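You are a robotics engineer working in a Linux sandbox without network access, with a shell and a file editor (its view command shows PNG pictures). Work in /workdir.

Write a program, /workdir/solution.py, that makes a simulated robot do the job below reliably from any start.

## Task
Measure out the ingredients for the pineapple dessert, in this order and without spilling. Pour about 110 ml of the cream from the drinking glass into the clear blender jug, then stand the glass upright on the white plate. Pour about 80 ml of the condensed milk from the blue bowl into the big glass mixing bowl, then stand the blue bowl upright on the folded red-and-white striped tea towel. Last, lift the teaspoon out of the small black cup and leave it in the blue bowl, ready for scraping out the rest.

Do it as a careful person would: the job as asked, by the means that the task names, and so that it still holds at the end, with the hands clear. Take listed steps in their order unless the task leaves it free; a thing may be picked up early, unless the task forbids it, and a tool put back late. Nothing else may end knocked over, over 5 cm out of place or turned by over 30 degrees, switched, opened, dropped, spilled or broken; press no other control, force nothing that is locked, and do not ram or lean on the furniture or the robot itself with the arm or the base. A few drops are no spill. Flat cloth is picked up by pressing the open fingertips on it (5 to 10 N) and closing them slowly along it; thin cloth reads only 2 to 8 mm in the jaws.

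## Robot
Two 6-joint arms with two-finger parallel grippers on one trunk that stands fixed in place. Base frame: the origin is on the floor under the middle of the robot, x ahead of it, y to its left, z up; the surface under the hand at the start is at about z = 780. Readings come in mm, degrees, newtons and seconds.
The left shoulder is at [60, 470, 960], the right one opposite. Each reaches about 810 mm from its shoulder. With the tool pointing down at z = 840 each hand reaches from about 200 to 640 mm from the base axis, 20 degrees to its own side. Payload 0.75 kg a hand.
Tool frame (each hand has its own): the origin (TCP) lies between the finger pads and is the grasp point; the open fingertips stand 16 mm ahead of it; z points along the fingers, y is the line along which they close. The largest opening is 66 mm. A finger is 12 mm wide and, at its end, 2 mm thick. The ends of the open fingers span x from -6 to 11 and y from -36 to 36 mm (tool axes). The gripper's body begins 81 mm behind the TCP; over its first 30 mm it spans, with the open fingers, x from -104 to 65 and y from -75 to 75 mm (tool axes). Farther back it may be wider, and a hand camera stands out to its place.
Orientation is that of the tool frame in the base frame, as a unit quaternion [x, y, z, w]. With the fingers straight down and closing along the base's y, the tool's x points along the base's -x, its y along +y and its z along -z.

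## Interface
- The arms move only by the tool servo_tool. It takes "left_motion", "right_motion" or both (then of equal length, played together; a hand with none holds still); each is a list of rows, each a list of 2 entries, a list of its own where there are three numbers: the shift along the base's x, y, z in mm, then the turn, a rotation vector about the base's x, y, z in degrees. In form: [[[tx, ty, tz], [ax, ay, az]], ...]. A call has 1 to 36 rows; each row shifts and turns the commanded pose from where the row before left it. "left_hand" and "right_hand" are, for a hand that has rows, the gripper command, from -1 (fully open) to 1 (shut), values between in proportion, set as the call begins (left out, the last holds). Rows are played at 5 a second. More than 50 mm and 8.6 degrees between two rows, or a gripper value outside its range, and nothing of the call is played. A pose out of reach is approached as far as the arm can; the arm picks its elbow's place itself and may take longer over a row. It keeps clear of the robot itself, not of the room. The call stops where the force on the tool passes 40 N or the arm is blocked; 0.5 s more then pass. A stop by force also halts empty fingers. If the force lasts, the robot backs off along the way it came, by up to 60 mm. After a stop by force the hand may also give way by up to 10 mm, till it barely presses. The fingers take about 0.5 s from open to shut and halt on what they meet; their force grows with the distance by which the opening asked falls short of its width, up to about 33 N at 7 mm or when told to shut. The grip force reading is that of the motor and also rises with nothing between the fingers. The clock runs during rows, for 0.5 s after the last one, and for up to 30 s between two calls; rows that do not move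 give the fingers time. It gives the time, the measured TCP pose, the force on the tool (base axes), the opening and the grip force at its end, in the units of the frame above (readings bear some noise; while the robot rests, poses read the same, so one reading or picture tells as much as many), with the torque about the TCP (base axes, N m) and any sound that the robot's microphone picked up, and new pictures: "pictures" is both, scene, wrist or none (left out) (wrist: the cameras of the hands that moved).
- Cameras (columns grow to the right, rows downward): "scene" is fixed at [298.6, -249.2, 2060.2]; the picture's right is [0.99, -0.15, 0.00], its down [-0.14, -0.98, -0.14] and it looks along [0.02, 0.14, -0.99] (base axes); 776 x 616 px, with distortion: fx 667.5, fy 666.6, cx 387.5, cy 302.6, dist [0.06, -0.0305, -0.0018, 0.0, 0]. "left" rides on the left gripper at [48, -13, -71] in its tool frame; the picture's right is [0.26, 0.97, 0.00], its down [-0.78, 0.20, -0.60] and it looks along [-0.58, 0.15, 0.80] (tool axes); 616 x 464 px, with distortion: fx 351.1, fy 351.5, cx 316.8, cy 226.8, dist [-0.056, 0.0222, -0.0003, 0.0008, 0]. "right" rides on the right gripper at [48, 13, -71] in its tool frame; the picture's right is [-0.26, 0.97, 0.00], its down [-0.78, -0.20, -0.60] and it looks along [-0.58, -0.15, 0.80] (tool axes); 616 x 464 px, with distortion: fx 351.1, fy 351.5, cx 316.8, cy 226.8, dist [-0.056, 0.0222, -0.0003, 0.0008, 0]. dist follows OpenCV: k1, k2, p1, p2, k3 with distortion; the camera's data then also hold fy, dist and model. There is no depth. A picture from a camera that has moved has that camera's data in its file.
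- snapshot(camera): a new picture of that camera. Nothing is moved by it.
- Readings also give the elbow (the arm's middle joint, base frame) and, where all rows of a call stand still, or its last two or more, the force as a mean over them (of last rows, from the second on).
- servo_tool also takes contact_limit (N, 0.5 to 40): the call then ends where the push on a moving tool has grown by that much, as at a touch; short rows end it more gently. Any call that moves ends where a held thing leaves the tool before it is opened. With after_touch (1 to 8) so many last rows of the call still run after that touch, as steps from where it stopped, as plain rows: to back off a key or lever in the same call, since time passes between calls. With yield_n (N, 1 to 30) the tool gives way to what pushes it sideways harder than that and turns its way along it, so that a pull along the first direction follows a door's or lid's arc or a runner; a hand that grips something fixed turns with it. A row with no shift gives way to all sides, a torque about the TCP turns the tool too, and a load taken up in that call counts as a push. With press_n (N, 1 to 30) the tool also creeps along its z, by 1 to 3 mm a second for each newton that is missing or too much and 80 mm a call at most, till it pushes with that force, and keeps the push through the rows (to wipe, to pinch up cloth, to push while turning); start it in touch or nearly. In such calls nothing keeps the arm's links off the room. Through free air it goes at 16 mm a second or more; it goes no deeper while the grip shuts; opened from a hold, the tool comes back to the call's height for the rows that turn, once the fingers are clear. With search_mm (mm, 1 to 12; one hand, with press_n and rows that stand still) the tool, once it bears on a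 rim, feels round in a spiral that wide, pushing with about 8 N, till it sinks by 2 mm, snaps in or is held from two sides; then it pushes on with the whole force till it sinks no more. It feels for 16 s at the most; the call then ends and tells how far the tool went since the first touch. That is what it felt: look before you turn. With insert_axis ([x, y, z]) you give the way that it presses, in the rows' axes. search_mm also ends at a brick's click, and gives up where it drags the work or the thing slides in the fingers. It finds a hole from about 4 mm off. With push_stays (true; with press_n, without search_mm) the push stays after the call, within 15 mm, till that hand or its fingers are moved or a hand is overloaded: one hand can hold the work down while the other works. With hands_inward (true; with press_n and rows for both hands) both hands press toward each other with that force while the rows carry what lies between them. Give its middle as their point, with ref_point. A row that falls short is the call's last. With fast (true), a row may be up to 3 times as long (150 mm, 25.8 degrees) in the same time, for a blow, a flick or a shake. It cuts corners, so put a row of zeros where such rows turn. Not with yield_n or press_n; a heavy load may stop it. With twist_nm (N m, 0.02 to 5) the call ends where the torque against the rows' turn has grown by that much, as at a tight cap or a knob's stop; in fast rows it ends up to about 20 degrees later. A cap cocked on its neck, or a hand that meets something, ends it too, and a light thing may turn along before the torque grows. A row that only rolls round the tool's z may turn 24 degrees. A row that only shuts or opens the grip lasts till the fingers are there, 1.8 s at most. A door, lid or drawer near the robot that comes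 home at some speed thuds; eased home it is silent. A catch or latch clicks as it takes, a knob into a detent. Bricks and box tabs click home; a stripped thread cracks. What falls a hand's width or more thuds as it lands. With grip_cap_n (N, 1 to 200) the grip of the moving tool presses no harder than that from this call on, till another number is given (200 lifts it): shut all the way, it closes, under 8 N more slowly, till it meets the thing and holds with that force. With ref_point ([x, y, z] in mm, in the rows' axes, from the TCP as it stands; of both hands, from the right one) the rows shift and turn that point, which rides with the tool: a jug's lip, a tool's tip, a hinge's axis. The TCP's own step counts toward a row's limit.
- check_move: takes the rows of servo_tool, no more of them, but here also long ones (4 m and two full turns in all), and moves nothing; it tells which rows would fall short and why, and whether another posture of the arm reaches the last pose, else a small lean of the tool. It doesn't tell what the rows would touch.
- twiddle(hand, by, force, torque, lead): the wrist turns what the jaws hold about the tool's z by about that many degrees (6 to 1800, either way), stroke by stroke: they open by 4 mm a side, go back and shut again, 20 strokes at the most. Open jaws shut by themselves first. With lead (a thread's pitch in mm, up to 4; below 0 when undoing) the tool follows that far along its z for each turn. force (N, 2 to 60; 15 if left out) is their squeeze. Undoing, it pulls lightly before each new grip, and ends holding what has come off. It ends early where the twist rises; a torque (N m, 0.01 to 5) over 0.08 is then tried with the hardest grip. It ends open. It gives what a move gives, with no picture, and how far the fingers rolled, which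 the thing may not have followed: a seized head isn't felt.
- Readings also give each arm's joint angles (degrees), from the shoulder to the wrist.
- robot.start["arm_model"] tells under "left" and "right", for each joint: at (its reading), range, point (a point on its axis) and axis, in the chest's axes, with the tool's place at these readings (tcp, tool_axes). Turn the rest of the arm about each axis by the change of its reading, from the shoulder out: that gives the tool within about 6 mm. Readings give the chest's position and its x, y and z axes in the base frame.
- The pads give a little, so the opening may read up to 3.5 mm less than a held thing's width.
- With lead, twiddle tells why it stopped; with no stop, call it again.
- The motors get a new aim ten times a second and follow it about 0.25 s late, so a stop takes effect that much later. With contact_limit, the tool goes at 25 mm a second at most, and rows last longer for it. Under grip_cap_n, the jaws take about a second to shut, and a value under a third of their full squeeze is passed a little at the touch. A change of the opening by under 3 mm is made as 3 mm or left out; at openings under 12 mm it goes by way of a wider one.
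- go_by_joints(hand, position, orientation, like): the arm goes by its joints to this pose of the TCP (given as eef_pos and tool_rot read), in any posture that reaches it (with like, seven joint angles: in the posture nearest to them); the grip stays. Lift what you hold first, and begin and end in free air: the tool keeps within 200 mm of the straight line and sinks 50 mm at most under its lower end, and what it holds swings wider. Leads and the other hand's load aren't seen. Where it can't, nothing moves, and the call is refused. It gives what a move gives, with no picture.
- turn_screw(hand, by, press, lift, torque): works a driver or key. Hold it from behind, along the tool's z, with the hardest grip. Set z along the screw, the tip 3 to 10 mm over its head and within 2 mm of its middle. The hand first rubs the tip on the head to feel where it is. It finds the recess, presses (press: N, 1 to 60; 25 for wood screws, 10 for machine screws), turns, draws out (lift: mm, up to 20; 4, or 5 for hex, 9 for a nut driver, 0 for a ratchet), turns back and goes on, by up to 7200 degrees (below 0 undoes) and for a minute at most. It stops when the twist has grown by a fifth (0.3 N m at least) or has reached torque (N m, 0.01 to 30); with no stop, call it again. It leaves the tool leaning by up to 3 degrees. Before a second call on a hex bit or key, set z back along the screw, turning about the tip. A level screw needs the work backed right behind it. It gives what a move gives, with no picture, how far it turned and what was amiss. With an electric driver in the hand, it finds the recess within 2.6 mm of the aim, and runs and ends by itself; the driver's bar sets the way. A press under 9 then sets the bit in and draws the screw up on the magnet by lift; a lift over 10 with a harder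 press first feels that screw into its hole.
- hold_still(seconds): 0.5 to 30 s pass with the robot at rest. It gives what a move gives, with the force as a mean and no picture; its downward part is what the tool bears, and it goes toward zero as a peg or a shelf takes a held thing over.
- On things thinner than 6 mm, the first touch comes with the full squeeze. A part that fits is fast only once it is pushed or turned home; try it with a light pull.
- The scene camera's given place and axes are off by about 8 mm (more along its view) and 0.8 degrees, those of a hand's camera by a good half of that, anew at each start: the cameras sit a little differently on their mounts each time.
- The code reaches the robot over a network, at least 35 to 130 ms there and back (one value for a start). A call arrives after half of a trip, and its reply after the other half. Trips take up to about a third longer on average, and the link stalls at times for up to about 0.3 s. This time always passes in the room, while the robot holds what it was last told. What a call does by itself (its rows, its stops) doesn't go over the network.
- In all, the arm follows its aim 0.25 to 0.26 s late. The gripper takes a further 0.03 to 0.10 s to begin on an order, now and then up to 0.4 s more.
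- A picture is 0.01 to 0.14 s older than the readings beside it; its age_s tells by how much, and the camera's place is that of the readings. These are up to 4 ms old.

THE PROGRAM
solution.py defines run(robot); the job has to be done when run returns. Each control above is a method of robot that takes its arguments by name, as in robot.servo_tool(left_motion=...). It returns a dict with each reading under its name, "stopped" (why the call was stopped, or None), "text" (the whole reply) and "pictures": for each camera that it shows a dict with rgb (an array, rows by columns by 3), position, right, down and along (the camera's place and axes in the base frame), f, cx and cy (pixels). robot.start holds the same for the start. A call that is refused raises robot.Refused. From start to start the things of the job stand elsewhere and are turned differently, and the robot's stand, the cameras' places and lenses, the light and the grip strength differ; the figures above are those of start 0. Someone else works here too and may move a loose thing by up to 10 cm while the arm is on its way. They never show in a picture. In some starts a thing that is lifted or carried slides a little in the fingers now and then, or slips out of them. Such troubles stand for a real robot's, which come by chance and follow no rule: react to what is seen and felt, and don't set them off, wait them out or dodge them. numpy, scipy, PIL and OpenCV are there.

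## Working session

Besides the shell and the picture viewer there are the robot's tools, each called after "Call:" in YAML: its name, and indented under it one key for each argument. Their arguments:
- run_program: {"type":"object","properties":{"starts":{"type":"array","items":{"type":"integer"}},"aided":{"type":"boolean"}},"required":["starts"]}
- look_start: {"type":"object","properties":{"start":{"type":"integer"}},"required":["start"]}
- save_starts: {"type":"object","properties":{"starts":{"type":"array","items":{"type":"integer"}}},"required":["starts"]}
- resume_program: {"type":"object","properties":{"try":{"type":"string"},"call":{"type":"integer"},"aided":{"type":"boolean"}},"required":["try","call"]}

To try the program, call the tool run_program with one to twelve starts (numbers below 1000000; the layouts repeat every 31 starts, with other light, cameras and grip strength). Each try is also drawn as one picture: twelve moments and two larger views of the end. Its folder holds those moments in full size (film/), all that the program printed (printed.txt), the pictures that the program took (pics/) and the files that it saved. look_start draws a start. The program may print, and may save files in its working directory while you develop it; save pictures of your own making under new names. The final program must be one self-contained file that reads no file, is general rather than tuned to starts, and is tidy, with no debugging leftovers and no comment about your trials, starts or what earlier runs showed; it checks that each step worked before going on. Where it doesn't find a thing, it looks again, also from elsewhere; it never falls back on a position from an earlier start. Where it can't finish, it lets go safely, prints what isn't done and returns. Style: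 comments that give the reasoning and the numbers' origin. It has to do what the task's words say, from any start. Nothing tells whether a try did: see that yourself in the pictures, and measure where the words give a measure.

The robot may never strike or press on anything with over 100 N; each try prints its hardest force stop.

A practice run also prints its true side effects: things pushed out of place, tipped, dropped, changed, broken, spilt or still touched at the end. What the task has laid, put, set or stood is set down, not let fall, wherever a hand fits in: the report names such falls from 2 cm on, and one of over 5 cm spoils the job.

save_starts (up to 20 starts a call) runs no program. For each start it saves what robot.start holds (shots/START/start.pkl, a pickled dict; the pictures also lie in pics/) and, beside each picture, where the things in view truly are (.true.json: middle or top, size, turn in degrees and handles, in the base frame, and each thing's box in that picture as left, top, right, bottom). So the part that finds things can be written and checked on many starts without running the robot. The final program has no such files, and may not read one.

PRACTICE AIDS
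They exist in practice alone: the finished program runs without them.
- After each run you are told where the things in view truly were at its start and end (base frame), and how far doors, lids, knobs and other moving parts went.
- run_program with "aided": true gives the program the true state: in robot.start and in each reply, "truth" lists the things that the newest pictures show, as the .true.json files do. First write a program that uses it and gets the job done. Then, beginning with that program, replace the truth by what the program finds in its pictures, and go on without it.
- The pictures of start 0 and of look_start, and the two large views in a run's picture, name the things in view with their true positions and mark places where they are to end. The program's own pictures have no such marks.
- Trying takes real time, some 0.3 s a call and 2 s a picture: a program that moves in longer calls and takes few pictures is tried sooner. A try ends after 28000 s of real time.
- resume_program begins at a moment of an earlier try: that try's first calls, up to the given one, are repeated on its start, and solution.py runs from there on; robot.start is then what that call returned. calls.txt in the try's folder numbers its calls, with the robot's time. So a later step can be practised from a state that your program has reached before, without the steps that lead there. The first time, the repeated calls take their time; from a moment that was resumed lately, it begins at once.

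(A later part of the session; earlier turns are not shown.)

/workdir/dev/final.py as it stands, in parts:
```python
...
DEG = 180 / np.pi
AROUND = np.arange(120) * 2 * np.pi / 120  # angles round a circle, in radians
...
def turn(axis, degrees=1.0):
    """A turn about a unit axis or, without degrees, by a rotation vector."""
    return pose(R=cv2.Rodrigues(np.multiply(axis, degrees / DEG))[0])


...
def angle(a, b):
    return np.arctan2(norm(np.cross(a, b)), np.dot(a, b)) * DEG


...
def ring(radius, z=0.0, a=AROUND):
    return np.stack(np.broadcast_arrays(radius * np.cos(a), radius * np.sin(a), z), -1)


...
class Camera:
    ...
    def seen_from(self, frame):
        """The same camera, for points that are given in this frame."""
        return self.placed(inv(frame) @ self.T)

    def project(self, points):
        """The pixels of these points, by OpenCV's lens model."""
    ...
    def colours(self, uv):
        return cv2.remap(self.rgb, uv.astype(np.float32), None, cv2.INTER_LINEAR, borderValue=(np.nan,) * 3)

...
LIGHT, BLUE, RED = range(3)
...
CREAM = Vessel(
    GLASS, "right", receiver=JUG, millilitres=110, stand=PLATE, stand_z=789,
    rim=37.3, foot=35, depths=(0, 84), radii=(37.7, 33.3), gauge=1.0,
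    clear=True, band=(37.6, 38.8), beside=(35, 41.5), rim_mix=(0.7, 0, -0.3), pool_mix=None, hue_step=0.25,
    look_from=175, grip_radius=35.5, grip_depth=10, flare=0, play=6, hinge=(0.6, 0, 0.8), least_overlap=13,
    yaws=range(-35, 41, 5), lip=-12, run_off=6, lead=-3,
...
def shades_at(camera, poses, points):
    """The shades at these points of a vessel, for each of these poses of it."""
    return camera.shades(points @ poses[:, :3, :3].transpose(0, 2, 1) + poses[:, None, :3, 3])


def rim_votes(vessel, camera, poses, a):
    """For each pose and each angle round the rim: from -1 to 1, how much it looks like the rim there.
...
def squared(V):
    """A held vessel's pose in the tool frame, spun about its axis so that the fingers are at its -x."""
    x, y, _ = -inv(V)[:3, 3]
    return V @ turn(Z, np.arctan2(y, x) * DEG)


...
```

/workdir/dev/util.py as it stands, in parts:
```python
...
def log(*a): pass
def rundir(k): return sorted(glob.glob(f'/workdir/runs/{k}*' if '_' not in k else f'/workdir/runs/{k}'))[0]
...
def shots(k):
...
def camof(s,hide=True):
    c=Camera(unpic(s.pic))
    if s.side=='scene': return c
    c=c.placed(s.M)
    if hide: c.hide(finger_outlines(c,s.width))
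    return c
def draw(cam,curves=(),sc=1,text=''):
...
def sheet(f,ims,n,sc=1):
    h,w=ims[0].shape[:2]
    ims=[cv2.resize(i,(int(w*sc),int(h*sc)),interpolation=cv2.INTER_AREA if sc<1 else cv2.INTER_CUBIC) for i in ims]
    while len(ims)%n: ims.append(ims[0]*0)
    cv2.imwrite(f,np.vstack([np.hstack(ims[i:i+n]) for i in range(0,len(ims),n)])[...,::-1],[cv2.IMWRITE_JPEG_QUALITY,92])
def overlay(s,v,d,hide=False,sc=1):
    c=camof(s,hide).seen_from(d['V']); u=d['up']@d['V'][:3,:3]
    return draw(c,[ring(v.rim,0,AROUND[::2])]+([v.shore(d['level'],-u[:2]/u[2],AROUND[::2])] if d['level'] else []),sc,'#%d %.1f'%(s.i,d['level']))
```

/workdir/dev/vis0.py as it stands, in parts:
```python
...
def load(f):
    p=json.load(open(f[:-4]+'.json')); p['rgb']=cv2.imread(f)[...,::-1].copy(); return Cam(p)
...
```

View /workdir/runs/026_start83/film.png

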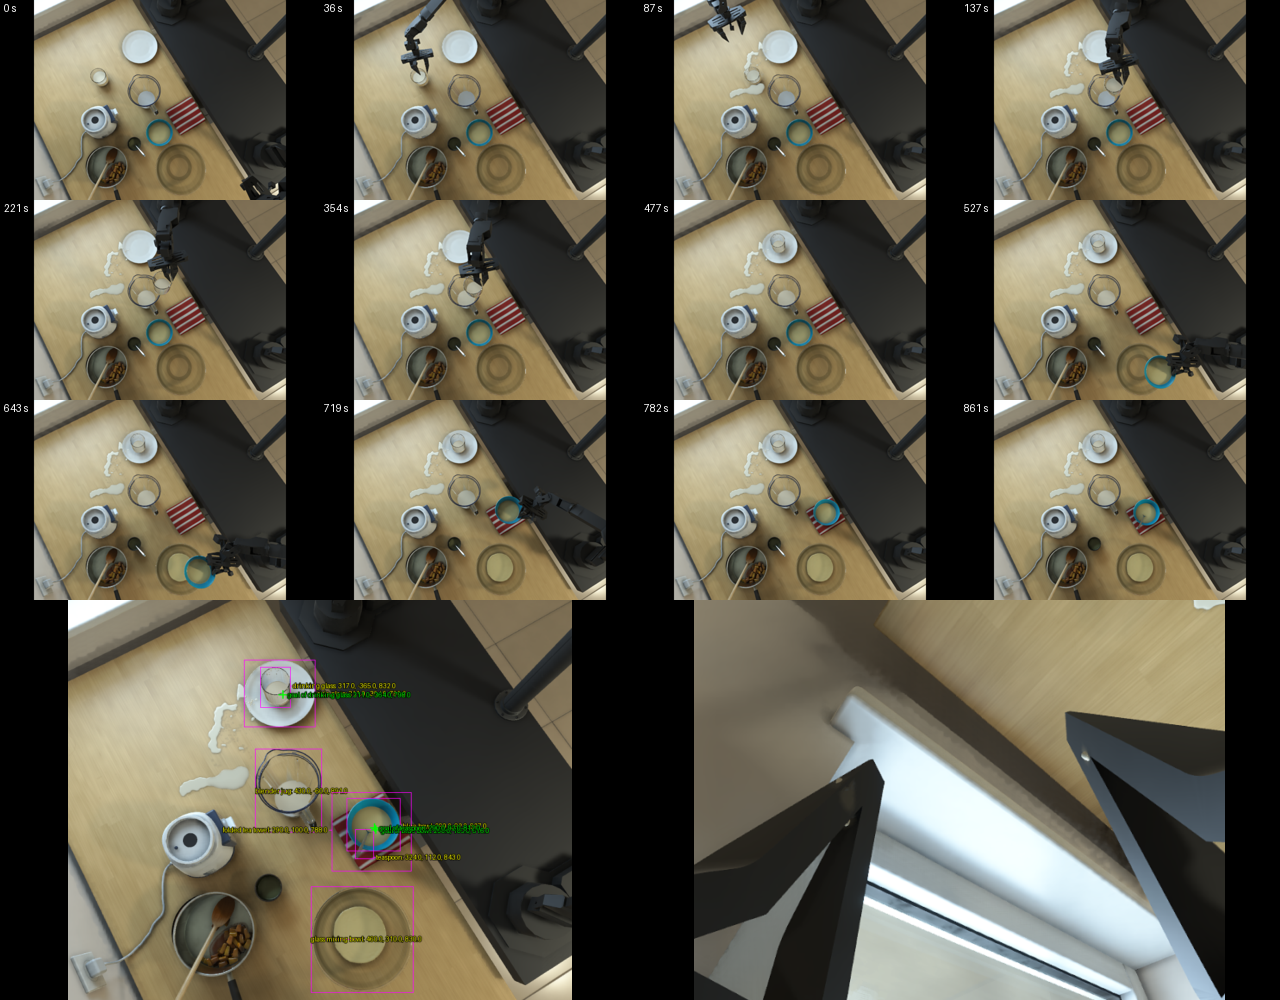

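```bash
cd /workdir/dev; cat > t35.py <<'EOF'
from util import *
k,a,b=sys.argv[1],int(sys.argv[2]),int(sys.argv[3])
LOG,NOTES=pickle.load(open(rundir(k)+'/log.pkl','rb')); N={}
for n in NOTES: N.setdefault(n[0],[]).append(n[1:])
side=sys.argv[4]
for i in range(a,b+1):
    e=LOG[i-1]; r=e['reply']; kw=e['kw']
    m=kw.get(side+'_motion')
    s='%d %s %s'%(i,e['call'],e['where'][:50])
    if m: s+=' n=%d sum %s rot %s hand %s'%(len(m),np.sum([x[0] for x in m],0),np.sum([x[1] for x in m],0),kw.get(side+'_hand'))
    if 'time_s' in r: s+=' t=%.1f p %s F %s w %.1f g %.0f'%(r['time_s'],np.array(r[side+'_eef_pos']),np.array(r[side+'_ft_force']),r[side+'_width'],r[side+'_gripper_force'])
    print(s,r.get('stopped') or '',[l for l in r.get('text','').split('\n') if 'sound' in l or 'heard' in l])
    for n,x in N.get(i,[]):
        if n=='held': print('     held ov %.1f'%x[2],x[0]['V'][:3,3],x[0]['V'][:3,2]*DEG,'lev %.1f'%x[0]['level'])
EOF
python3 t35.py 026_start83 24 38 right; python3 t35.py 026_start70 255 300 left; sed -n '/#249/,/#300/p' ../runs/026_start70/printed.txt | cut -c1-150 | head -50
```

```text
24 servo_tool play<follow<reach<close_in<pick n=4 sum [  0.4   0.4 -29.7] rot [0.  0.  0.1] hand 0.0 t=40.1 p [ 553.7 -290.3  864.6] F [ 3.6 -0.1  4.6] w 33.1 g 0  []
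25 servo_tool play<follow<reach<close_in<pick n=2 sum [-2.5 -0.6 -3.9] rot [-0.3  0.5 -0.2] hand 0.0 t=41.1 p [ 551.7 -291.   860.3] F [ 4.4 -1.5  5.3] w 33.1 g 0  []
26 snapshot look<sight_standing<<lambda><close_in<pick  []
27 servo_tool play<shut_on<pick n=6 sum [0. 0. 0.] rot [ 0. -0.  0.] hand 1.0 t=44.0 p [ 552.  -291.7  859.7] F [ 2.5 -1.3  6.4] w 7.6 g 33  []
28 servo_tool play<follow<reach<bring<pick n=9 sum [-0.9  1.  36.3] rot [0.  0.  0.1] hand None t=46.4 p [ 543.7 -292.1  866.2] F [ -0.6   0.1 -12.4] w 6.5 g 33  []
29 servo_tool play<follow<reach<bring<pick n=8 sum [ 7.4  1.4 29.8] rot [ 1.1 -3.3  0. ] hand None t=48.5 p [ 551.2 -288.3  893.6] F [  3.7   0.5 -11.3] w 6.5 g 33  []
30 hold_still wait<check_hold<check_hold<pick t=54.1 p [ 552.6 -288.4  896.6] F [  6.    1.7 -10.1] w 6.5 g 33  []
31 snapshot look<check_hold<check_hold<pick  []
     held ov 24.7 [ 4.1 35.7 -8.3] [ 28.7   2.7 -49.5] lev 37.4
32 servo_tool play<follow<reach<bring<pick n=7 sum [-1.2 -2.4  3.4] rot [-5.6 -1.6  0.3] hand None t=56.6 p [ 552.1 -292.3  898.4] F [  8.3   0.1 -10. ] w 6.5 g 33  []
33 snapshot scene<hover<pour  []
34 servo_tool play<follow<reach<carry<carry<hover<pour n=23 sum [-40.    0.  215.7] rot [-0.1 -0.   0.1] hand None t=59.8 p [ 546.2 -291.5  952.2] F [ 0.2 -0.7  0.9] w 0.0 g 26 stopped in row 7 (right hand): the held thing left the tool; the commanded pose is now the measured one []
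35 servo_tool play<release<withdraw<recover n=3 sum [0. 0. 0.] rot [-0. -0. -0.] hand 0.3939393939393939 t=61.2 p [ 546.2 -291.5  952.1] F [ 0.4 -0.4  1.8] w 20.2 g 0  []
36 servo_tool play<release<withdraw<recover n=3 sum [0. 0. 0.] rot [-0. -0. -0.] hand 0.0 t=62.4 p [ 546.2 -291.4  952.1] F [-0.6 -0.3  0. ] w 33.1 g 0  []
37 servo_tool play<follow<reach<withdraw<recover n=12 sum [ 0.  0. 70.] rot [-0. -0. -0.] hand None t=65.3 p [ 547.5 -291.2 1005. ] F [-0.3 -0.5 -8.5] w 33.1 g 0  []
38 servo_tool play<follow<reach<withdraw<recover n=4 sum [-1.3 -0.2 17.1] rot [ 0.3 -1.7  0.1] hand None t=66.7 p [ 547.6 -291.2 1024.5] F [ 8.8  0.8 -3.3] w 33.1 g 0  []
255 servo_tool play<follow<reach<close_in<pick n=4 sum [ 11.8  13.4 -27.3] rot [-1.4 -0.6  3.7] hand 0.0 t=669.1 p [573.9 133.5 921. ] F [ 5.9 -3.2  6.2] w 32.6 g 0  []
256 snapshot look<sight<close_in<pick  []
257 servo_tool play<follow<reach<close_in<pick n=4 sum [  2.8  -7.9 -34.7] rot [ 0.1 -0.   0.6] hand 0.0 t=670.5 p [576.6 126.3 887.4] F [ 4.5 -2.3  6.5] w 32.6 g 0  []
258 snapshot look<sight<close_in<pick  []
259 servo_tool play<follow<reach<close_in<pick n=4 sum [  2.4 -16.6 -32.2] rot [ 0.1  0.2 -0.7] hand 0.0 t=672.0 p [577.2 111.3 848.9] F [-23.   13.1   1.3] w 32.6 g 0  []
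260 servo_tool play<follow<reach<close_in<pick n=2 sum [ 1.8 -1.6  6.3] rot [-0.4 -0.7  0. ] hand 0.0 t=672.9 p [578.8 110.4 851.5] F [-19.6  12.7   0. ] w 32.6 g 0  []
261 servo_tool play<follow<reach<close_in<pick n=2 sum [ 0.2 -0.7  3.7] rot [-0.2 -0.3  0.2] hand 0.0 t=673.8 p [579.6 109.8 851.6] F [ 6.4 -3.3  0.1] w 32.6 g 0  []
262 servo_tool play<follow<reach<close_in<pick n=2 sum [-0.6 -0.1  3.6] rot [-0.1 -0.2  0. ] hand 0.0 t=674.8 p [579.5 109.8 851.6] F [ 9.2 -6.2 -0.7] w 32.6 g 0  []
263 snapshot look<sight<close_in<pick  []
264 servo_tool play<follow<reach<close_in<pick n=2 sum [-4.8 -4.6  5.4] rot [-0.1 -0.2 -0. ] hand 0.0 t=675.8 p [573.2 106.3 847.4] F [ 27.4 -14.4  -4.1] w 32.6 g 0  []
265 servo_tool play<follow<reach<close_in<pick n=2 sum [ 1.5 -1.1  9.6] rot [-0.3 -1.   0.1] hand 0.0 t=676.7 p [575.1 104.5 855.4] F [ 23.4 -11.5  -3.3] w 32.6 g 0  []
266 snapshot look<sight<close_in<pick  []
267 servo_tool play<follow<reach<close_in<pick n=2 sum [-0.2  0.8  5.2] rot [-0.1  0.1 -0.6] hand 0.0 t=677.7 p [574.  104.6 856.5] F [ 7.6 -5.8 -7.4] w 32.6 g 0  []
268 servo_tool play<follow<reach<close_in<pick n=2 sum [0.9 0.7 4.1] rot [-0.2 -0.1 -0.3] hand 0.0 t=678.7 p [573.4 104.7 859.7] F [ 6.2 -5.7 -8. ] w 32.6 g 0  []
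269 snapshot look<sight<close_in<pick  []
270 servo_tool play<shut_on<pick n=6 sum [0. 0. 0.] rot [-0. -0. -0.] hand 1.0 t=680.7 p [573.8 104.6 864.1] F [ 3.3 -1.9 -6.6] w 7.3 g 33  []
271 servo_tool play<follow<reach<pick n=15 sum [-7.1 21.9 80. ] rot [-0. -0. -0.] hand None t=684.2 p [567.3 123.3 942. ] F [-1.5  1.  -9. ] w 7.3 g 34  []
272 servo_tool play<follow<reach<carry<lay n=6 sum [-28.3  28.3  25.7] rot [-0. -0. -0.] hand None t=686.4 p [543.8 151.  974.8] F [ 24.6 -13.1   3.4] w 7.3 g 33  []
273 servo_tool play<follow<reach<carry<lay n=31 sum [-207.7  -63.4   -7.1] rot [ -0.7  -1.8 -61. ] hand None t=693.1 p [339.6  89.6 975.7] F [ 14.5 -12.4  -0.2] w 7.3 g 33  []
274 snapshot look<sight_bowl<lay  []
275 servo_tool play<follow<reach<carry<lay n=36 sum [-48.2 -31.9   0. ] rot [-4.6  1.8 71.4] hand None t=702.0 p [292.2  59.  979.1] F [ 7.3 -9.8 -2.2] w 7.3 g 33  []
276 servo_tool play<follow<reach<carry<lay n=36 sum [-52.3 -34.6   0. ] rot [-5.   1.9 77.5] hand None t=702.8 p [292.2  59.1 979.2] F [ 5.9 -9.5 -3. ] w 7.3 g 33  []
277 servo_tool play<follow<reach<carry<lay n=36 sum [-52.  -35.3  -3.4] rot [-3.5 -1.7 78.2] hand None t=705.9 p [296.7  62.8 978.9] F [ 2.4 -7.2 -1.8] w 7.3 g 33  []
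278 servo_tool play<follow<reach<carry<lay n=36 sum [-57.  -39.3  -3.2] rot [-1.2 -2.8 77.2] hand None t=707.3 p [298.6  63.6 979.4] F [  6.7 -13.8   0.6] w 7.3 g 33  []
279 servo_tool play<follow<reach<carry<lay n=36 sum [-58.9 -40.1  -3.6] rot [-0.6 -2.9 76.6] hand None t=708.6 p [299.1  64.3 979.6] F [  4.2 -10.2  -1. ] w 7.3 g 32  []
280 servo_tool play<follow<reach<carry<lay n=36 sum [-59.8 -41.1 -43.9] rot [-0.2 -2.8 76.8] hand None t=711.4 p [304.6  66.4 980.1] F [  6.2 -12.2   3.3] w 7.3 g 34  []
281 servo_tool play<follow<reach<carry<lay n=36 sum [-65.3 -43.2 -44.4] rot [ 2.1 -3.2 74.8] hand None t=712.9 p [304.6  66.7 979. ] F [  6.2 -11.4   1.9] w 7.3 g 32  []
282 servo_tool play<follow<reach<carry<lay n=36 sum [-65.6 -43.7 -43.5] rot [ 2.2 -3.  75. ] hand None t=714.4 p [306.9  69.1 977.8] F [ 3.4 -4.2 -2.2] w 7.3 g 33  []
283 servo_tool play<follow<reach<carry<lay n=36 sum [-67.9 -46.1 -42.3] rot [ 3.1 -3.4 74.1] hand None t=716.0 p [307.2  69.  977.3] F [  5.8 -10.9   2.8] w 7.3 g 33  []
284 snapshot look<sight_bowl<lay  []
285 servo_tool play<follow<reach<lay n=36 sum [-52.4 -31.7 -41.2] rot [ 2.2 -2.2 49.7] hand None t=719.4 p [310.4  72.  974. ] F [ 3.6 -9.2  3.1] w 7.3 g 33  []
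286 servo_tool play<follow<reach<lay n=36 sum [-55.8 -34.5 -39.9] rot [ 3.4 -2.3 49.7] hand None t=721.7 p [311.5  73.5 972.8] F [ 2.6 -7.1  1.5] w 7.3 g 33  []
287 servo_tool play<follow<reach<lay n=36 sum [-57.9 -36.4 -40. ] rot [ 4.1 -2.6 50.3] hand None t=724.0 p [313.7  74.8 971.8] F [ 3.2 -8.2  3.2] w 7.3 g 33  []
288 servo_tool play<follow<reach<lay n=36 sum [-59.4 -37.3 -39.3] rot [ 4.6 -2.5 49.9] hand None t=726.8 p [315.5  77.2 969.4] F [ 3.2 -7.2  3.1] w 7.3 g 33  []
289 snapshot look<sight_bowl<lay  []
290 servo_tool play<follow<reach<lay n=36 sum [-62.6 -39.9 -63.4] rot [ 5.6 -2.8 50.1] hand None t=729.7 p [316.7  80.3 964.9] F [ 4.6 -5.7  1.4] w 7.3 g 33  []
291 servo_tool play<follow<reach<lay n=36 sum [-64.9 -43.1 -61.5] rot [ 6.2 -2.9 50.4] hand None t=732.1 p [317.6  80.8 964.3] F [ 5.2 -7.1  4.4] w 7.3 g 33  []
292 servo_tool play<follow<reach<lay n=36 sum [-65.5 -43.4 -61.1] rot [ 6.8 -2.8 49.9] hand None t=734.4 p [318.3  82.2 961.5] F [ 4.9 -5.2  2.9] w 7.3 g 32  []
293 servo_tool play<follow<reach<lay n=36 sum [-67.6 -45.5 -60.4] rot [ 7.5 -2.8 50.4] hand None t=736.8 p [318.4  83.4 958.1] F [ 2.1 -4.5  5.4] w 7.3 g 33  []
294 snapshot look<sight_bowl<lay  []
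295 servo_tool play<follow<reach<lay n=36 sum [-33.1 -21.6 -30.4] rot [ 4.  -1.3 23.4] hand None t=739.5 p [319.4  83.4 957.8] F [ 0.4 -1.7  4. ] w 7.3 g 33  []
296 servo_tool play<follow<reach<lay n=36 sum [-34.1 -22.  -30.9] rot [ 4.2 -1.2 23.7] hand None t=743.6 p [318.7  86.  950.6] F [ 2.4 -3.   5.8] w 7.3 g 33  []
297 servo_tool play<follow<reach<lay n=36 sum [-34.6 -23.4 -28.9] rot [ 4.9 -1.3 23.6] hand None t=746.6 p [319.6  87.1 948.8] F [ 2.2 -3.   6. ] w 7.3 g 33  []
298 servo_tool play<follow<reach<lay n=36 sum [-35.6 -24.2 -28.8] rot [ 5.2 -1.3 23.8] hand None t=749.9 p [318.8  88.2 944.1] F [ 1.7 -1.1  6.6] w 7.3 g 33  []
299 servo_tool play<release<lay n=3 sum [0. 0. 0.] rot [0. 0. 0.] hand 0.3939393939393939 t=751.1 p [319.2  88.5 943.5] F [ 1.2 -2.7  6.2] w 20.2 g 0  []
300 servo_tool play<release<lay n=3 sum [0. 0. 0.] rot [0. 0. 0.] hand 0.0 t=752.4 p [319.   88.4 943.3] F [ 0.4 -1.6  4.3] w 33.3 g 0  []
#249 spot black cup [591.7  26.6 836. ] 0.85 survey
#250 spot saucepan [748.4  57.9 878. ] 0.83 find
#250 spot mixing bowl [455.9 241.8 881. ] 0.38 find
#250 spot mixing bowl [449.6 240.8 881. ] 1.00 find
#250 spot blender jug [ 422.3 -151.4 1001. ] 0.77 find
#251 spoon 0.79 [569.1 108.4 881. ] [-13.6  41.7  36.8]
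#251 best grip the teaspoon 17.56 
#254 spoon 0.96 [582.6 130.9 881. ] [-13.6  41.7  36.8]
#256 spoon 0.97 [577.4 126.1 881.6] [-19.   39.6  36.8]
#258 spoon 0.99 [574.6 122.5 871.7] [-16.4  40.7  36.8]
#263 spoon 0.84 [571.7 119.1 867.7] [-16.2  40.8  36.8]
#266 spoon 0.96 [571.9 119.1 869.4] [-13.3  41.8  36.8]
#269 spoon 0.97 [570.7 119.3 873.1] [-15.8  40.9  36.8]
#271 best lay down the teaspoon 36.59 [50 36]
#274 standing p [-22.5  13.1 138.8] ax [ 32.   -6.7 -47. ] lev 0.00 up [ 32.   -6.7 -47. ] share 0.84 0.00 516.35
#274 best lay down the teaspoon 12.45 [200 32]
#276 left hand out of reach, approached as far as the arm can: row 1 (row 1: joint 6 at its end (1 is at the shoulder); short by 4.0 mm and 3.0 degree
#277 left hand out of reach, approached as far as the arm can: row 13 (row 13: joint 6 at its end (1 is at the shoulder); short by 3.0 mm and 2.0 degr
#278 left hand out of reach, approached as far as the arm can: row 4 (row 4: joint 6 at its end (1 is at the shoulder); short by 4.0 mm and 2.0 degree
#279 left hand out of reach, approached as far as the arm can: row 4 (row 4: joint 6 at its end (1 is at the shoulder); short by 3.0 mm and 2.0 degree
#280 left hand out of reach, approached as far as the arm can: row 11 (row 11: joint 6 at its end (1 is at the shoulder); short by 4.0 mm and 2.0 degr
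#281 left hand out of reach, approached as far as the arm can: row 5 (row 5: joint 6 at its end (1 is at the shoulder); short by 3.0 mm and 2.0 degree
#282 left hand out of reach, approached as far as the arm can: row 5 (row 5: joint 6 at its end (1 is at the shoulder); short by 3.0 mm and 2.0 degree
#283 left hand out of reach, approached as far as the arm can: row 5 (row 5: joint 6 at its end (1 is at the shoulder); short by 3.0 mm and 2.0 degree
#284 standing p [-49.3  19.9 109.4] ax [ 31.2   1.9 -48. ] lev 0.00 up [ 31.2   1.9 -48. ] share 0.71 0.00 516.35
#285 left hand out of reach, approached as far as the arm can: row 11 (row 11: joint 6 at its end (1 is at the shoulder); short by 4.0 mm and 2.0 degr
#286 left hand out of reach, approached as far as the arm can: row 9 (row 9: joint 6 at its end (1 is at the shoulder); short by 3.0 mm and 1.0 degree
#287 left hand out of reach, approached as far as the arm can: row 9 (row 9: joint 6 at its end (1 is at the shoulder); short by 4.0 mm and 1.0 degree
#288 left hand out of reach, approached as far as the arm can: row 11 (row 11: joint 6 at its end (1 is at the shoulder); short by 4.0 mm and 2.0 degr
#289 standing p [-50.1  24.3 109.1] ax [ 31.6   4.1 -47.6] lev 0.00 up [ 31.6   4.1 -47.6] share 0.87 0.00 516.35
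#290 left hand out of reach, approached as far as the arm can: row 9 (row 9: joint 6 at its end (1 is at the shoulder); short by 4.0 mm and 2.0 degree
#291 left hand out of reach, approached as far as the arm can: row 9 (row 9: joint 6 at its end (1 is at the shoulder); short by 3.0 mm and 2.0 degree
#292 left hand out of reach, approached as far as the arm can: row 9 (row 9: joint 6 at its end (1 is at the shoulder); short by 3.0 mm and 2.0 degree
#293 left hand out of reach, approached as far as the arm can: row 9 (row 9: joint 6 at its end (1 is at the shoulder); short by 3.0 mm and 2.0 degree
#294 standing p [-46.2  28.   97.3] ax [ 31.8  10.6 -46.5] lev 0.00 up [ 31.8  10.6 -46.5] share 0.95 0.00 516.35
#295 left hand out of reach, approached as far as the arm can: row 8 (row 8: joint 6 at its end (1 is at the shoulder); short by 3.0 mm and 1.0 degree
#296 left hand out of reach, approached as far as the arm can: row 18 (row 18: joint 6 at its end (1 is at the shoulder); short by 3.0 mm and 1.0 degr
#297 left hand out of reach, approached as far as the arm can: row 12 (row 12: joint 6 at its end (1 is at the shoulder); short by 3.0 mm and 1.0 degr
#298 left hand out of reach, approached as far as the arm can: row 14 (row 14: joint 6 at its end (1 is at the shoulder); short by 3.0 mm and 1.0 degr
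#302 left hand out of reach, approached as far as the arm can: row 7 (row 7: joint 6 at its end (1 is at the shoulder); short by 10.0 mm and 1.0 degre
#303 left hand out of reach, approached as far as the arm can: row 8 (row 8: joint 6 at its end (1 is at the shoulder); short by 6.0 mm and 1.0 degree
#303 best grip the blue bowl 19.54 -60
#306 standing p [-60.8  30.  129.8] ax [ 33.1  18.9 -42.8] lev 0.00 up [ 33.1  18.9 -42.8] share 1.00 0.00 516.35
#309 spot black cup [591.4  27.8 836. ] 0.81 survey
#310 spot saucepan [749.2  57.5 878. ] 0.83 find
#310 spot mixing bowl [454.8 239.6 881. ] 0.36 find
#310 spot mixing bowl [450.1 241.3 881. ] 1.00 find
#310 spot blender jug [ 422.6 -151.7 1001. ] 0.76 find
#311 spoon 0.05 [680.   13.8 881. ] [ 42.2 -12.1  36.8]
#311 spoon 0.95 [338.9  -0.1 782.6] [42.5 38.2 -4. ]
```

```bash
cd /workdir/dev; cat > t36.py <<'EOF'
from util import *
ims=[]; A=np.arange(-20,8,0.25)
for k,lo,hi in (('026_start76',30,60),('026_start82',45,112)):
    S=shots(k); print('==',k); ih=None
    for s in S:
        if s.side!='right': continue
        for n,a in s.notes:
            if n=='held':
                d=a[0]
                if d['rim_share']>.42 and d['pool_share']>.55: ih=squared(d['V'])
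                if lo<s.i<hi:
                    print(s.i,'held',d['V'][:3,3],d['V'][:3,2]*DEG,'lev %.1f'%d['level'],'%.2f %.2f'%(d['rim_share'],d['pool_share']),'ov %.0f'%a[2])
                    ims.append(overlay(s,CREAM,d))
            if n=='rock' and lo<s.i<hi:
                cam=camof(s); poses=np.array([turn(np.array([.6,0,.8]),x)@ih for x in A])
                sc=ndimage.gaussian_filter1d(np.nanmean(rim_votes(CREAM,cam,poses,AROUND),1),4)
                print(s.i,a[0],' '.join('%3.0f'%(100*x) for x in sc[::4]))
                c=camof(s,False).seen_from(turn(np.array([.6,0,.8]),a[0])@ih)
                ims.append(draw(c,[ring(CREAM.rim,0,AROUND[::2]),ring(33.3,-84,AROUND[::3])],1,'%s #%d rock %.1f'%(k[-2:],s.i,a[0])))
sheet('s.jpg',ims,4,0.8)
EOF
python3 t36.py
```

```text
== 026_start76
35 held [ 2.5 36.1 -5.8] [ 28.3   5.3 -49.5] lev 38.7 0.90 0.68 ov 23
43 -16.0  10  14  23  36  46  48  46  43  37  29  22  18  15  15  12  10  12  14   7  -5 -15 -21 -26 -28 -25 -20 -16 -13
45 -9.500000000000002 -16 -14  -7   9  32  52  64  71  76  80  81  81  79  74  61  40  17  -3 -17 -25 -26 -22 -15  -7   1   8  11  12
51 held [ 6.  35.1 -7.5] [ 26.3  -1.  -50.9] lev 71.0 0.94 0.53 ov 23
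54 held [ 6.  35.1 -7.4] [ 26.2  -0.9 -51. ] lev 70.9 0.97 0.62 ov 23
58 held [ 5.9 35.2 -7.3] [ 26.   -0.6 -51.1] lev 70.5 0.88 0.80 ov 23
== 026_start82
51 held [ 4.1 36.9 -3.2] [ 19.6   3.6 -53.7] lev 35.0 0.60 0.96 ov 22
61 -4.5  -7  -9 -13 -17 -21 -23 -22 -12   7  23  30  32  33  33  34  37  37  27   8 -10 -22 -32 -39 -41 -37 -27 -16  -5
63 -4.000000000000001 -51 -54 -59 -63 -62 -55 -41 -20  -0  10  15  18  20  20  24  33  37  30  17   6  -0  -6 -12 -17 -20 -20 -18 -15
69 held [ 3.3 34.2 -0. ] [ 16.7  -3.  -54.7] lev 51.9 0.33 0.80 ov 14
72 held [ 4.  35.1  2.7] [ 21.   12.3 -51.9] lev 33.5 0.48 0.43 ov 21
76 held [ 4.1 34.5  8. ] [ 20.6  -3.5 -53.4] lev 45.9 0.40 0.89 ov 7
80 held [ 6.6 36.  -5.4] [ 18.1  -0.6 -54.4] lev 56.3 0.57 0.75 ov 22
89 2.25   6   3  -3  -8 -15 -23 -31 -40 -46 -49 -46 -40 -28  -9  10  17  16  16  19  23  29  41  50  49  42  35  30  26
91 -3.5000000000000004  11   9   6   1  -4 -11 -20 -32 -44 -53 -57 -55 -44 -22   7  30  39  40  35  28  24  30  36  32  21  14  14  16
93 -2.2500000000000004   8   6   3   1  -1  -4 -10 -18 -29 -40 -48 -47 -35 -11  24  59  83  92  94  93  91  88  79  59  33   7 -17 -37
100 held [ 2.9 33.8 10.2] [ 19.8  -4.2 -53.6] lev 53.3 0.40 0.76 ov 4
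103 held [ 2.6 33.8 10.6] [ 19.9  -4.1 -53.6] lev 52.6 0.40 0.71 ov 4
106 held [ 2.6 33.8 11.1] [ 19.9  -4.3 -53.6] lev 52.5 0.45 0.90 ov 3
109 held [ 6.3 35.9 -5.2] [ 17.8  -0.9 -54.4] lev 66.5 0.27 0.66 ov 22
```

View /workdir/dev/s.jpg

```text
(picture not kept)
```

```bash
cd /workdir/dev; cat > tilted.py <<'EOF'
from util import *
def tilted(keys):
    for k in keys:
      for d in sorted(glob.glob(f'/workdir/runs/{k}*')):
        S=shots(d.split('/')[-1]); ih=None; cand=[]
        for s in S:
            if s.side!='right': continue
            for n,a in s.notes:
                if n=='held':
                    q=a[0]
                    if 'check_hold<pour' in s.where and cand and s.i-cand[-1][0]<5: pass
                    else: cand=[]
                    if q['rim_share']>.42 and q['pool_share']>.55:
                        cand.append((s.i,q)); ih=squared(max(cand,key=lambda c:c[1]['level'])[1]['V'])
                if n=='tilted' and a[0] in(0,2): yield d[-11:],s,a[2],a[1],s.truth['drinking glass']['tilt']
                if n=='rock': yield d[-11:],s,ih,s.T,None
if __name__=='__main__':
    D=list(tilted(['025','026'])); pickle.dump([(k,s.i,camof(s),ih,at,t) for k,s,ih,at,t in D],open('tilted.pkl','wb')); print(len(D))
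EOF
python3 tilted.py; cat > t37.py <<'EOF'
from util import *
D=pickle.load(open('tilted.pkl','rb')); ims=[]
H=np.array([.6,0,.8]); A=np.arange(-16,6,.25)
for k,i,cam,ih,at,t in D:
    if (k,i) not in [('026_start76',43),('026_start76',45),('026_start82',61),('026_start82',89),('026_start82',91),('026_start82',93),('025_start70',76),('025_start81',46),('026_start83',81),('026_start70',54),('026_start81',51),('025_start72',54)]: continue
    poses=np.array([turn(H,x)@ih for x in A]); sc=ndimage.gaussian_filter1d(np.nanmean(rim_votes(CREAM,cam,poses,AROUND),1),4); x=A[sc.argmax()]
    if (k,i)==('026_start76',43): x=-9
    if (k,i)==('026_start82',89): x=-2.5
    a=np.linspace(-np.pi*.2,np.pi*1.4,600)[None]; r=np.linspace(31,45,140)[:,None]
    im=np.nan_to_num(cam.colours(cam.seen_from(turn(H,x)@ih).project(ring(r,0,a))),nan=128)
    im=np.clip(255*(im/255)**.6,0,255).astype(np.uint8).copy()
    for rr in (37.3,39.5): im[int((rr-31)*10),::12]=(255,0,0)
    cv2.putText(im,'%s %d %.1f'%(k,i,x),(5,130),0,.5,(255,255,0),1); ims.append(im)
sheet('s.jpg',ims,2,1.6)
EOF
python3 t37.py
```

```text
46
```

View /workdir/dev/s.jpg

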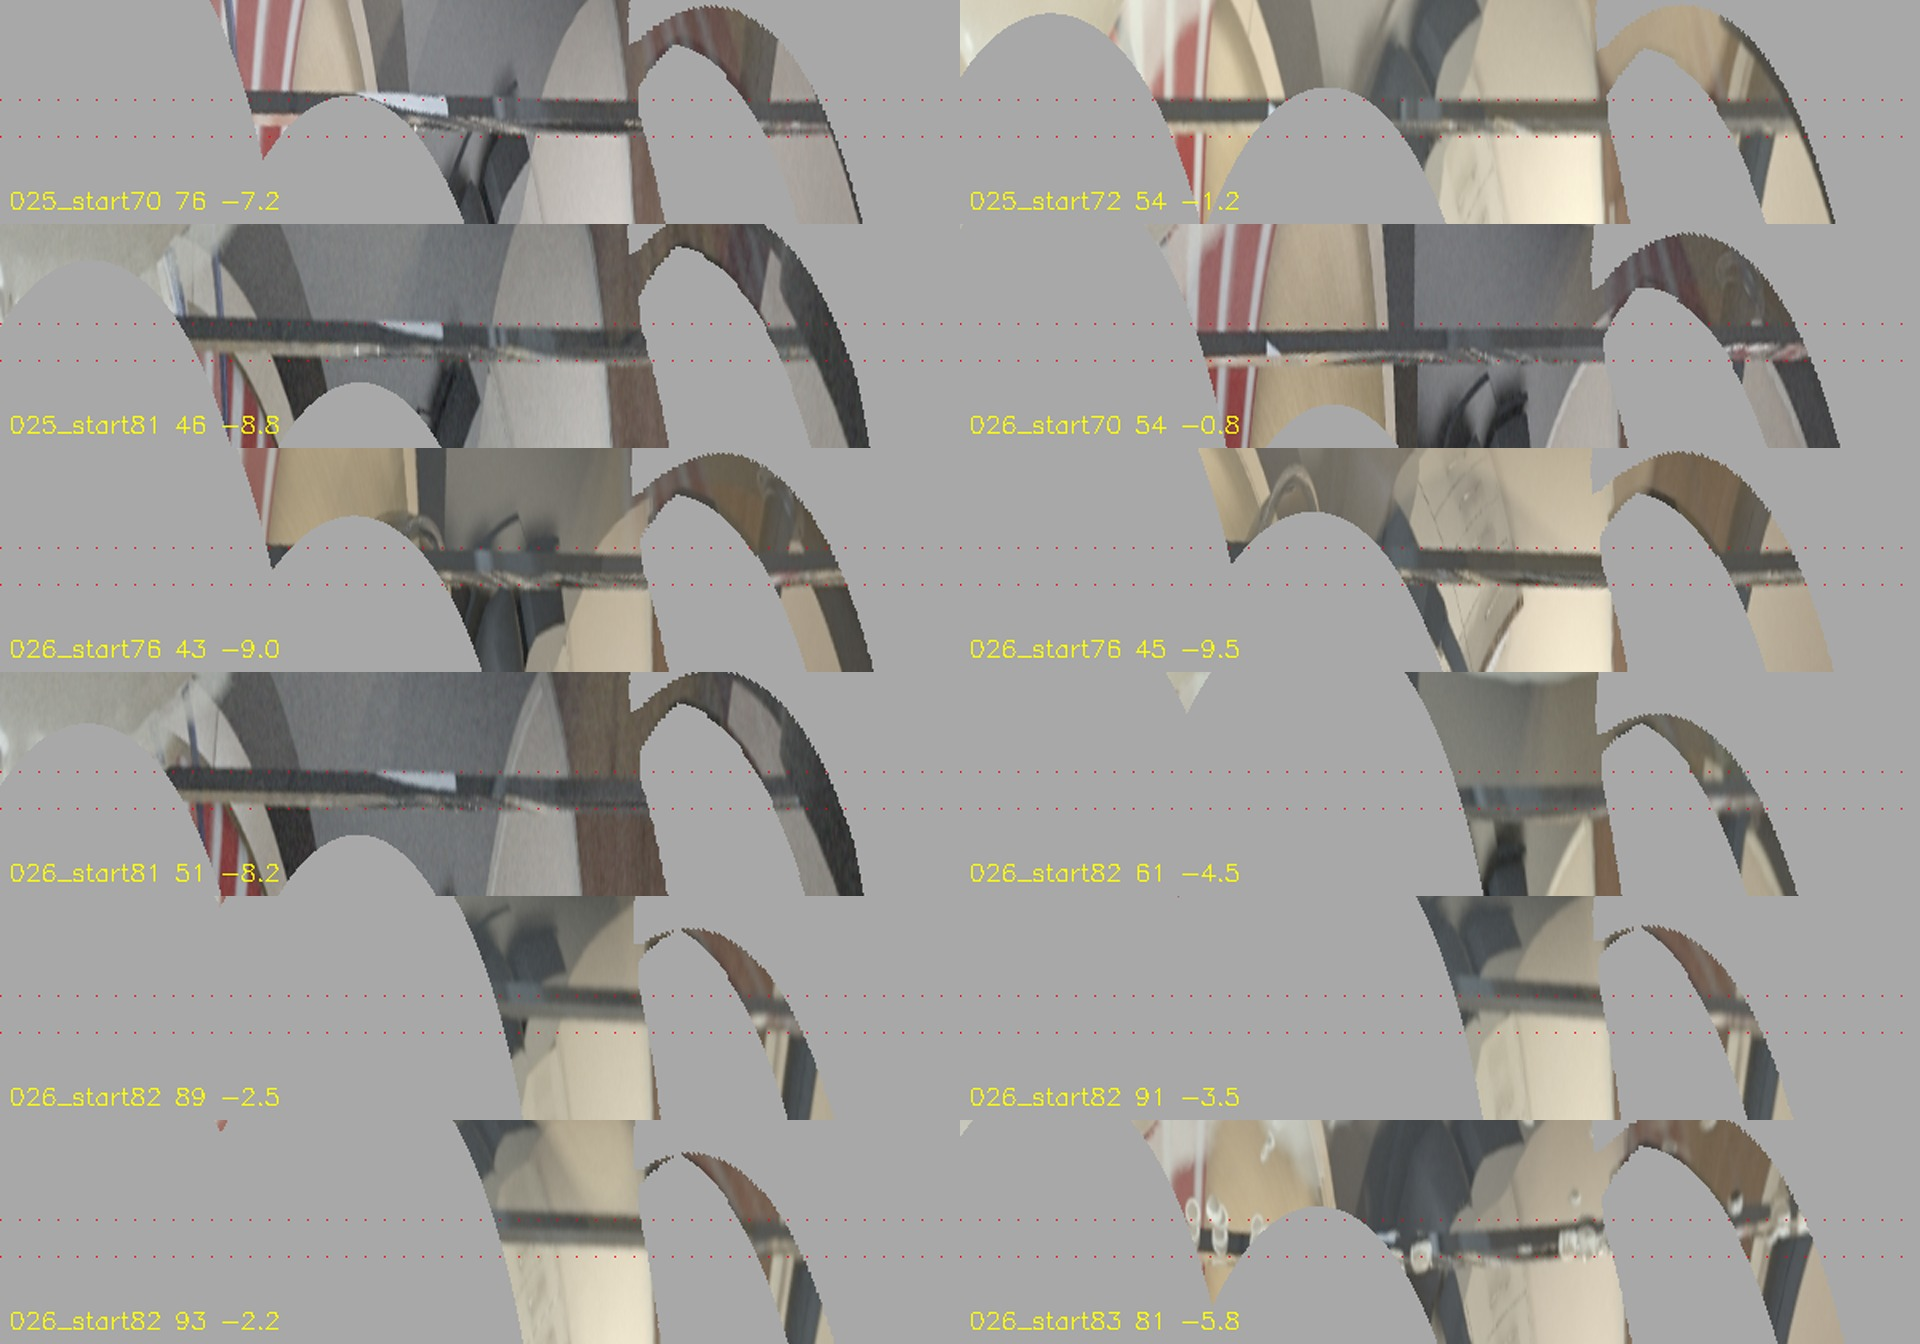

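```bash
cd /workdir/dev; cat > t38.py <<'EOF'
from util import *
D=pickle.load(open('tilted.pkl','rb'))
H=np.array([.6,0,.8]); A=np.arange(-16,6,.25); R={}
for k,i,cam,ih,at,t in D:
    poses=np.array([turn(H,x)@ih for x in A]); v1=rim_votes(CREAM,cam,poses,AROUND)
    def edge(a,b,f):
        l=[shades_at(cam,poses,ring(r))[LIGHT] for r in (a,b)]; return np.clip((l[0]-l[1])/f,-1,1)
    def fixed(v): return np.nansum(v,1)/np.isfinite(v).sum(1).max()
    S=[np.nanmean(v1,1),fixed(v1),fixed(edge(36.3,38,.2)),fixed(edge(36.6,38,.15)),fixed(np.abs(edge(36.6,38,.2))),(fixed(v1)+fixed(edge(36.5,38,.2)))/2]
    row=[];res=[]
    for sc in S:
        sc=ndimage.gaussian_filter1d(sc,4); b=sc.argmax(); far=np.abs(A-A[b])>4
        row.append('%6.1f(%2.0f/%2.0f)'%(A[b],100*sc[b],100*sc[far].max()))
        if t: res.append(angle((at@poses[b])[:3,2],Z)-t)
    if t: R.setdefault(k,[]).append(res)
    print(k,'%3d'%i,*row)
for k,r in R.items(): print(k,np.mean(r,0),np.std(r,0).round(2).tolist())
EOF
python3 t38.py
```

```text
025_start70  55   -2.5(62/ 9)   -2.2(55/11)   -2.5(74/11)   -2.2(71/11)   -4.2(81/62)   -2.2(63/ 6)
025_start70  59   -4.2(67/25)   -4.2(59/21)   -4.8(73/ 7)   -4.5(70/ 9)   -5.8(79/53)   -4.5(64/ 7)
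025_start70  76   -7.2(54/45)   -5.8(44/28)   -6.5(43/14)   -6.2(40/13)   -6.2(68/49)   -6.2(42/20)
025_start70  80   -7.5(52/47)   -5.8(42/30)   -6.8(37/11)   -6.5(35/ 9)   -6.5(65/48)   -6.5(38/19)
025_start70 102   -8.8(61/41)   -6.0(36/31)   -8.0(50/11)   -7.5(49/11)   -7.5(54/45)   -7.8(42/12)
025_start70 106   -9.2(60/45)   -6.2(35/32)   -8.2(49/ 9)   -8.0(49/ 9)   -7.8(54/45)   -8.0(41/12)
025_start70 132   -5.8(87/57)   -4.5(50/35)   -6.2(48/17)   -6.0(48/18)   -6.0(50/46)   -5.8(48/14)
025_start70 136   -5.8(87/63)   -4.8(49/36)   -6.2(48/17)   -6.2(48/18)   -6.2(49/44)   -6.0(47/11)
025_start70 162   -2.8(90/49)   -2.2(56/33)   -1.2(51/ 9)   -0.8(34/-6)   -1.8(54/48)   -1.2(45/11)
025_start70 166   -3.0(89/51)   -2.5(55/33)   -1.8(51/14)   -1.0(34/-3)   -2.0(52/48)   -1.5(46/11)
025_start72  54   -1.2(67/29)   -0.2(47/23)   -0.8(44/13)   -0.8(43/13)   -0.8(62/49)   -0.8(45/15)
025_start72  58   -2.0(69/27)   -1.5(45/19)   -1.5(45/ 6)   -1.2(44/ 6)   -1.5(61/46)   -1.2(45/11)
025_start72  80   -1.0(75/28)   -0.5(50/19)   -0.2(54/12)   -0.2(51/12)   -0.2(62/46)   -0.2(51/12)
025_start72  84   -1.8(76/26)   -1.0(48/20)   -0.8(53/10)   -0.8(50/10)   -0.8(60/45)   -0.8(50/11)
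025_start81  46   -8.8(53/21)   -8.5(42/18)   -8.2(37/-0)   -8.2(36/-0)   -9.0(69/60)   -8.2(39/ 5)
025_start81  50   -9.0(59/23)   -8.8(46/20)   -8.8(42/ 3)   -8.5(40/ 2)   -9.5(68/61)   -8.5(43/ 4)
025_start81  69   -2.2(68/12)   -2.0(57/12)   -1.8(59/ 3)   -1.5(57/ 3)   -2.2(76/62)   -1.8(57/ 1)
025_start81  73   -2.2(81/22)   -2.0(68/23)   -2.2(67/-0)   -2.0(63/-0)   -2.5(76/61)   -2.0(66/-2)
025_start82  60   -8.5(41/20)   -8.5(28/14)   -7.0(34/ 1)   -6.8(34/ 0)   -7.0(57/54)   -7.5(29/ 5)
025_start82  64   -8.5(43/23)   -8.5(29/16)   -7.0(32/ 1)   -6.8(33/ 1)   -7.0(56/55)   -7.5(29/ 5)
025_start82  87   -6.0(77/57)   -6.0(67/48)   -4.8(78/-3)   -4.5(79/-1)   -4.5(80/75)   -5.0(71/17)
025_start82  91   -6.2(78/57)   -6.2(68/48)   -5.2(77/-1)   -4.8(78/-2)   -4.8(79/75)   -5.2(71/17)
026_start70  54   -0.8(62/ 1)   -0.8(56/ 1)   -1.2(68/ 4)   -1.0(68/ 7)   -2.2(77/66)   -1.0(61/ 2)
026_start70  56   -1.2(47/17)   -1.0(41/13)   -1.2(64/24)   -1.2(62/25)   -2.8(81/63)   -1.2(52/13)
026_start70  58   -1.2(50/21)   -1.2(44/16)   -1.2(59/24)   -1.2(56/25)   -3.2(79/60)   -1.2(50/15)
026_start70  76   -1.2(63/10)   -1.2(57/ 5)   -1.0(75/ 9)   -1.0(76/10)   -1.8(84/70)   -1.0(66/ 7)
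026_start70  78   -1.2(60/20)   -1.0(55/20)   -1.0(61/16)   -1.0(59/15)   -2.5(81/66)   -1.0(57/11)
026_start76  43  -16.0(52/35)  -16.0(27/19)   -8.8(31/12)   -8.5(31/12)   -8.8(45/42)   -8.8(20/19)
026_start76  45   -9.5(81/66)   -7.8(51/42)   -9.0(45/14)   -9.0(44/17)   -9.2(50/44)   -8.8(47/22)
026_start81  51   -8.2(60/19)   -8.0(48/18)   -8.0(35/ 0)   -8.0(34/ 0)   -8.5(68/59)   -8.0(41/ 4)
026_start81  53   -8.0(66/27)   -7.8(53/23)   -8.2(44/10)   -8.0(42/11)   -9.0(69/57)   -8.0(47/ 3)
026_start81  70   -2.0(63/24)   -0.2(57/35)   -1.5(65/19)   -1.5(63/19)   -2.0(77/61)   -1.5(59/12)
026_start81  72   -1.5(66/27)   -1.2(59/25)   -1.8(62/ 4)   -1.5(61/ 2)   -2.2(79/60)   -1.5(59/-1)
026_start82  61   -4.5(38/32)   -4.5(26/22)   -7.2(71/-1)   -6.8(72/10)   -7.0(70/70)   -7.0(46/ 8)
026_start82  63   -4.0(37/19)   -4.2(25/13)   -7.5(30/ 4)   -7.2(36/ 5)  -12.0(74/74)   -7.5(24/10)
026_start82  89    2.2(51/19)    2.5(46/17)   -2.0(17/ 5)   -1.0(19/-5)   -6.0(90/83)    2.0(25/13)
026_start82  91   -3.5(40/36)   -3.5(34/33)   -1.2(53/-13)   -0.5(54/-15)   -6.0(90/86)   -1.2(39/10)
026_start82  93   -2.2(94/79)   -2.2(80/70)   -0.8(93/ 6)   -0.2(92/ 4)   -6.0(97/93)   -0.5(85/22)
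026_start82 177   -1.8(61/52)   -1.5(47/44)    0.2(53/11)    0.2(54/10)    0.8(69/59)   -0.5(49/31)
026_start82 179   -1.5(75/56)   -1.5(58/48)   -0.2(67/27)    0.2(67/24)    0.8(70/62)   -0.2(61/32)
026_start83  81   -5.8(38/13)   -5.8(26/ 8)   -6.5( 8/ 1)   -6.2( 5/ 2)   -7.2(54/47)   -6.0(17/-5)
026_start83  83   -5.5(52/22)   -5.2(37/17)   -6.2(23/15)   -6.2(17/12)   -6.5(56/48)   -6.0(27/15)
026_start83 100   -1.5(52/26)   -1.0(34/18)   -0.8(24/-1)   -0.8(26/-1)    5.8(51/51)   -0.8(30/ 8)
026_start83 102   -1.5(62/33)   -1.0(40/23)   -1.0(30/ 9)   -1.0(33/ 7)   -0.8(52/45)   -1.0(36/10)
026_start83 124   -0.8(48/29)    0.5(32/18)   -0.8(25/14)   -0.8(28/13)   -0.8(53/46)   -0.8(29/14)
026_start83 126   -0.8(64/43)    0.0(42/25)   -0.8(33/16)   -0.5(35/18)   -0.8(55/46)   -0.5(38/16)
025_start70 [1.7 2.8 2.1 2.3 1.9 2.3] [0.72, 0.56, 0.81, 0.92, 0.97, 0.76]
025_start72 [-0.2  0.4  0.4  0.4  0.4  0.4] [0.17, 0.3, 0.26, 0.17, 0.26, 0.17]
025_start81 [-0.8 -0.5 -0.5 -0.3 -1.  -0.4] [0.1, 0.1, 0.1, 0.05, 0.14, 0.06]
025_start82 [-1.5 -1.5 -0.4 -0.1 -0.2 -0.6] [0.61, 0.61, 0.44, 0.5, 0.6, 0.61]
```

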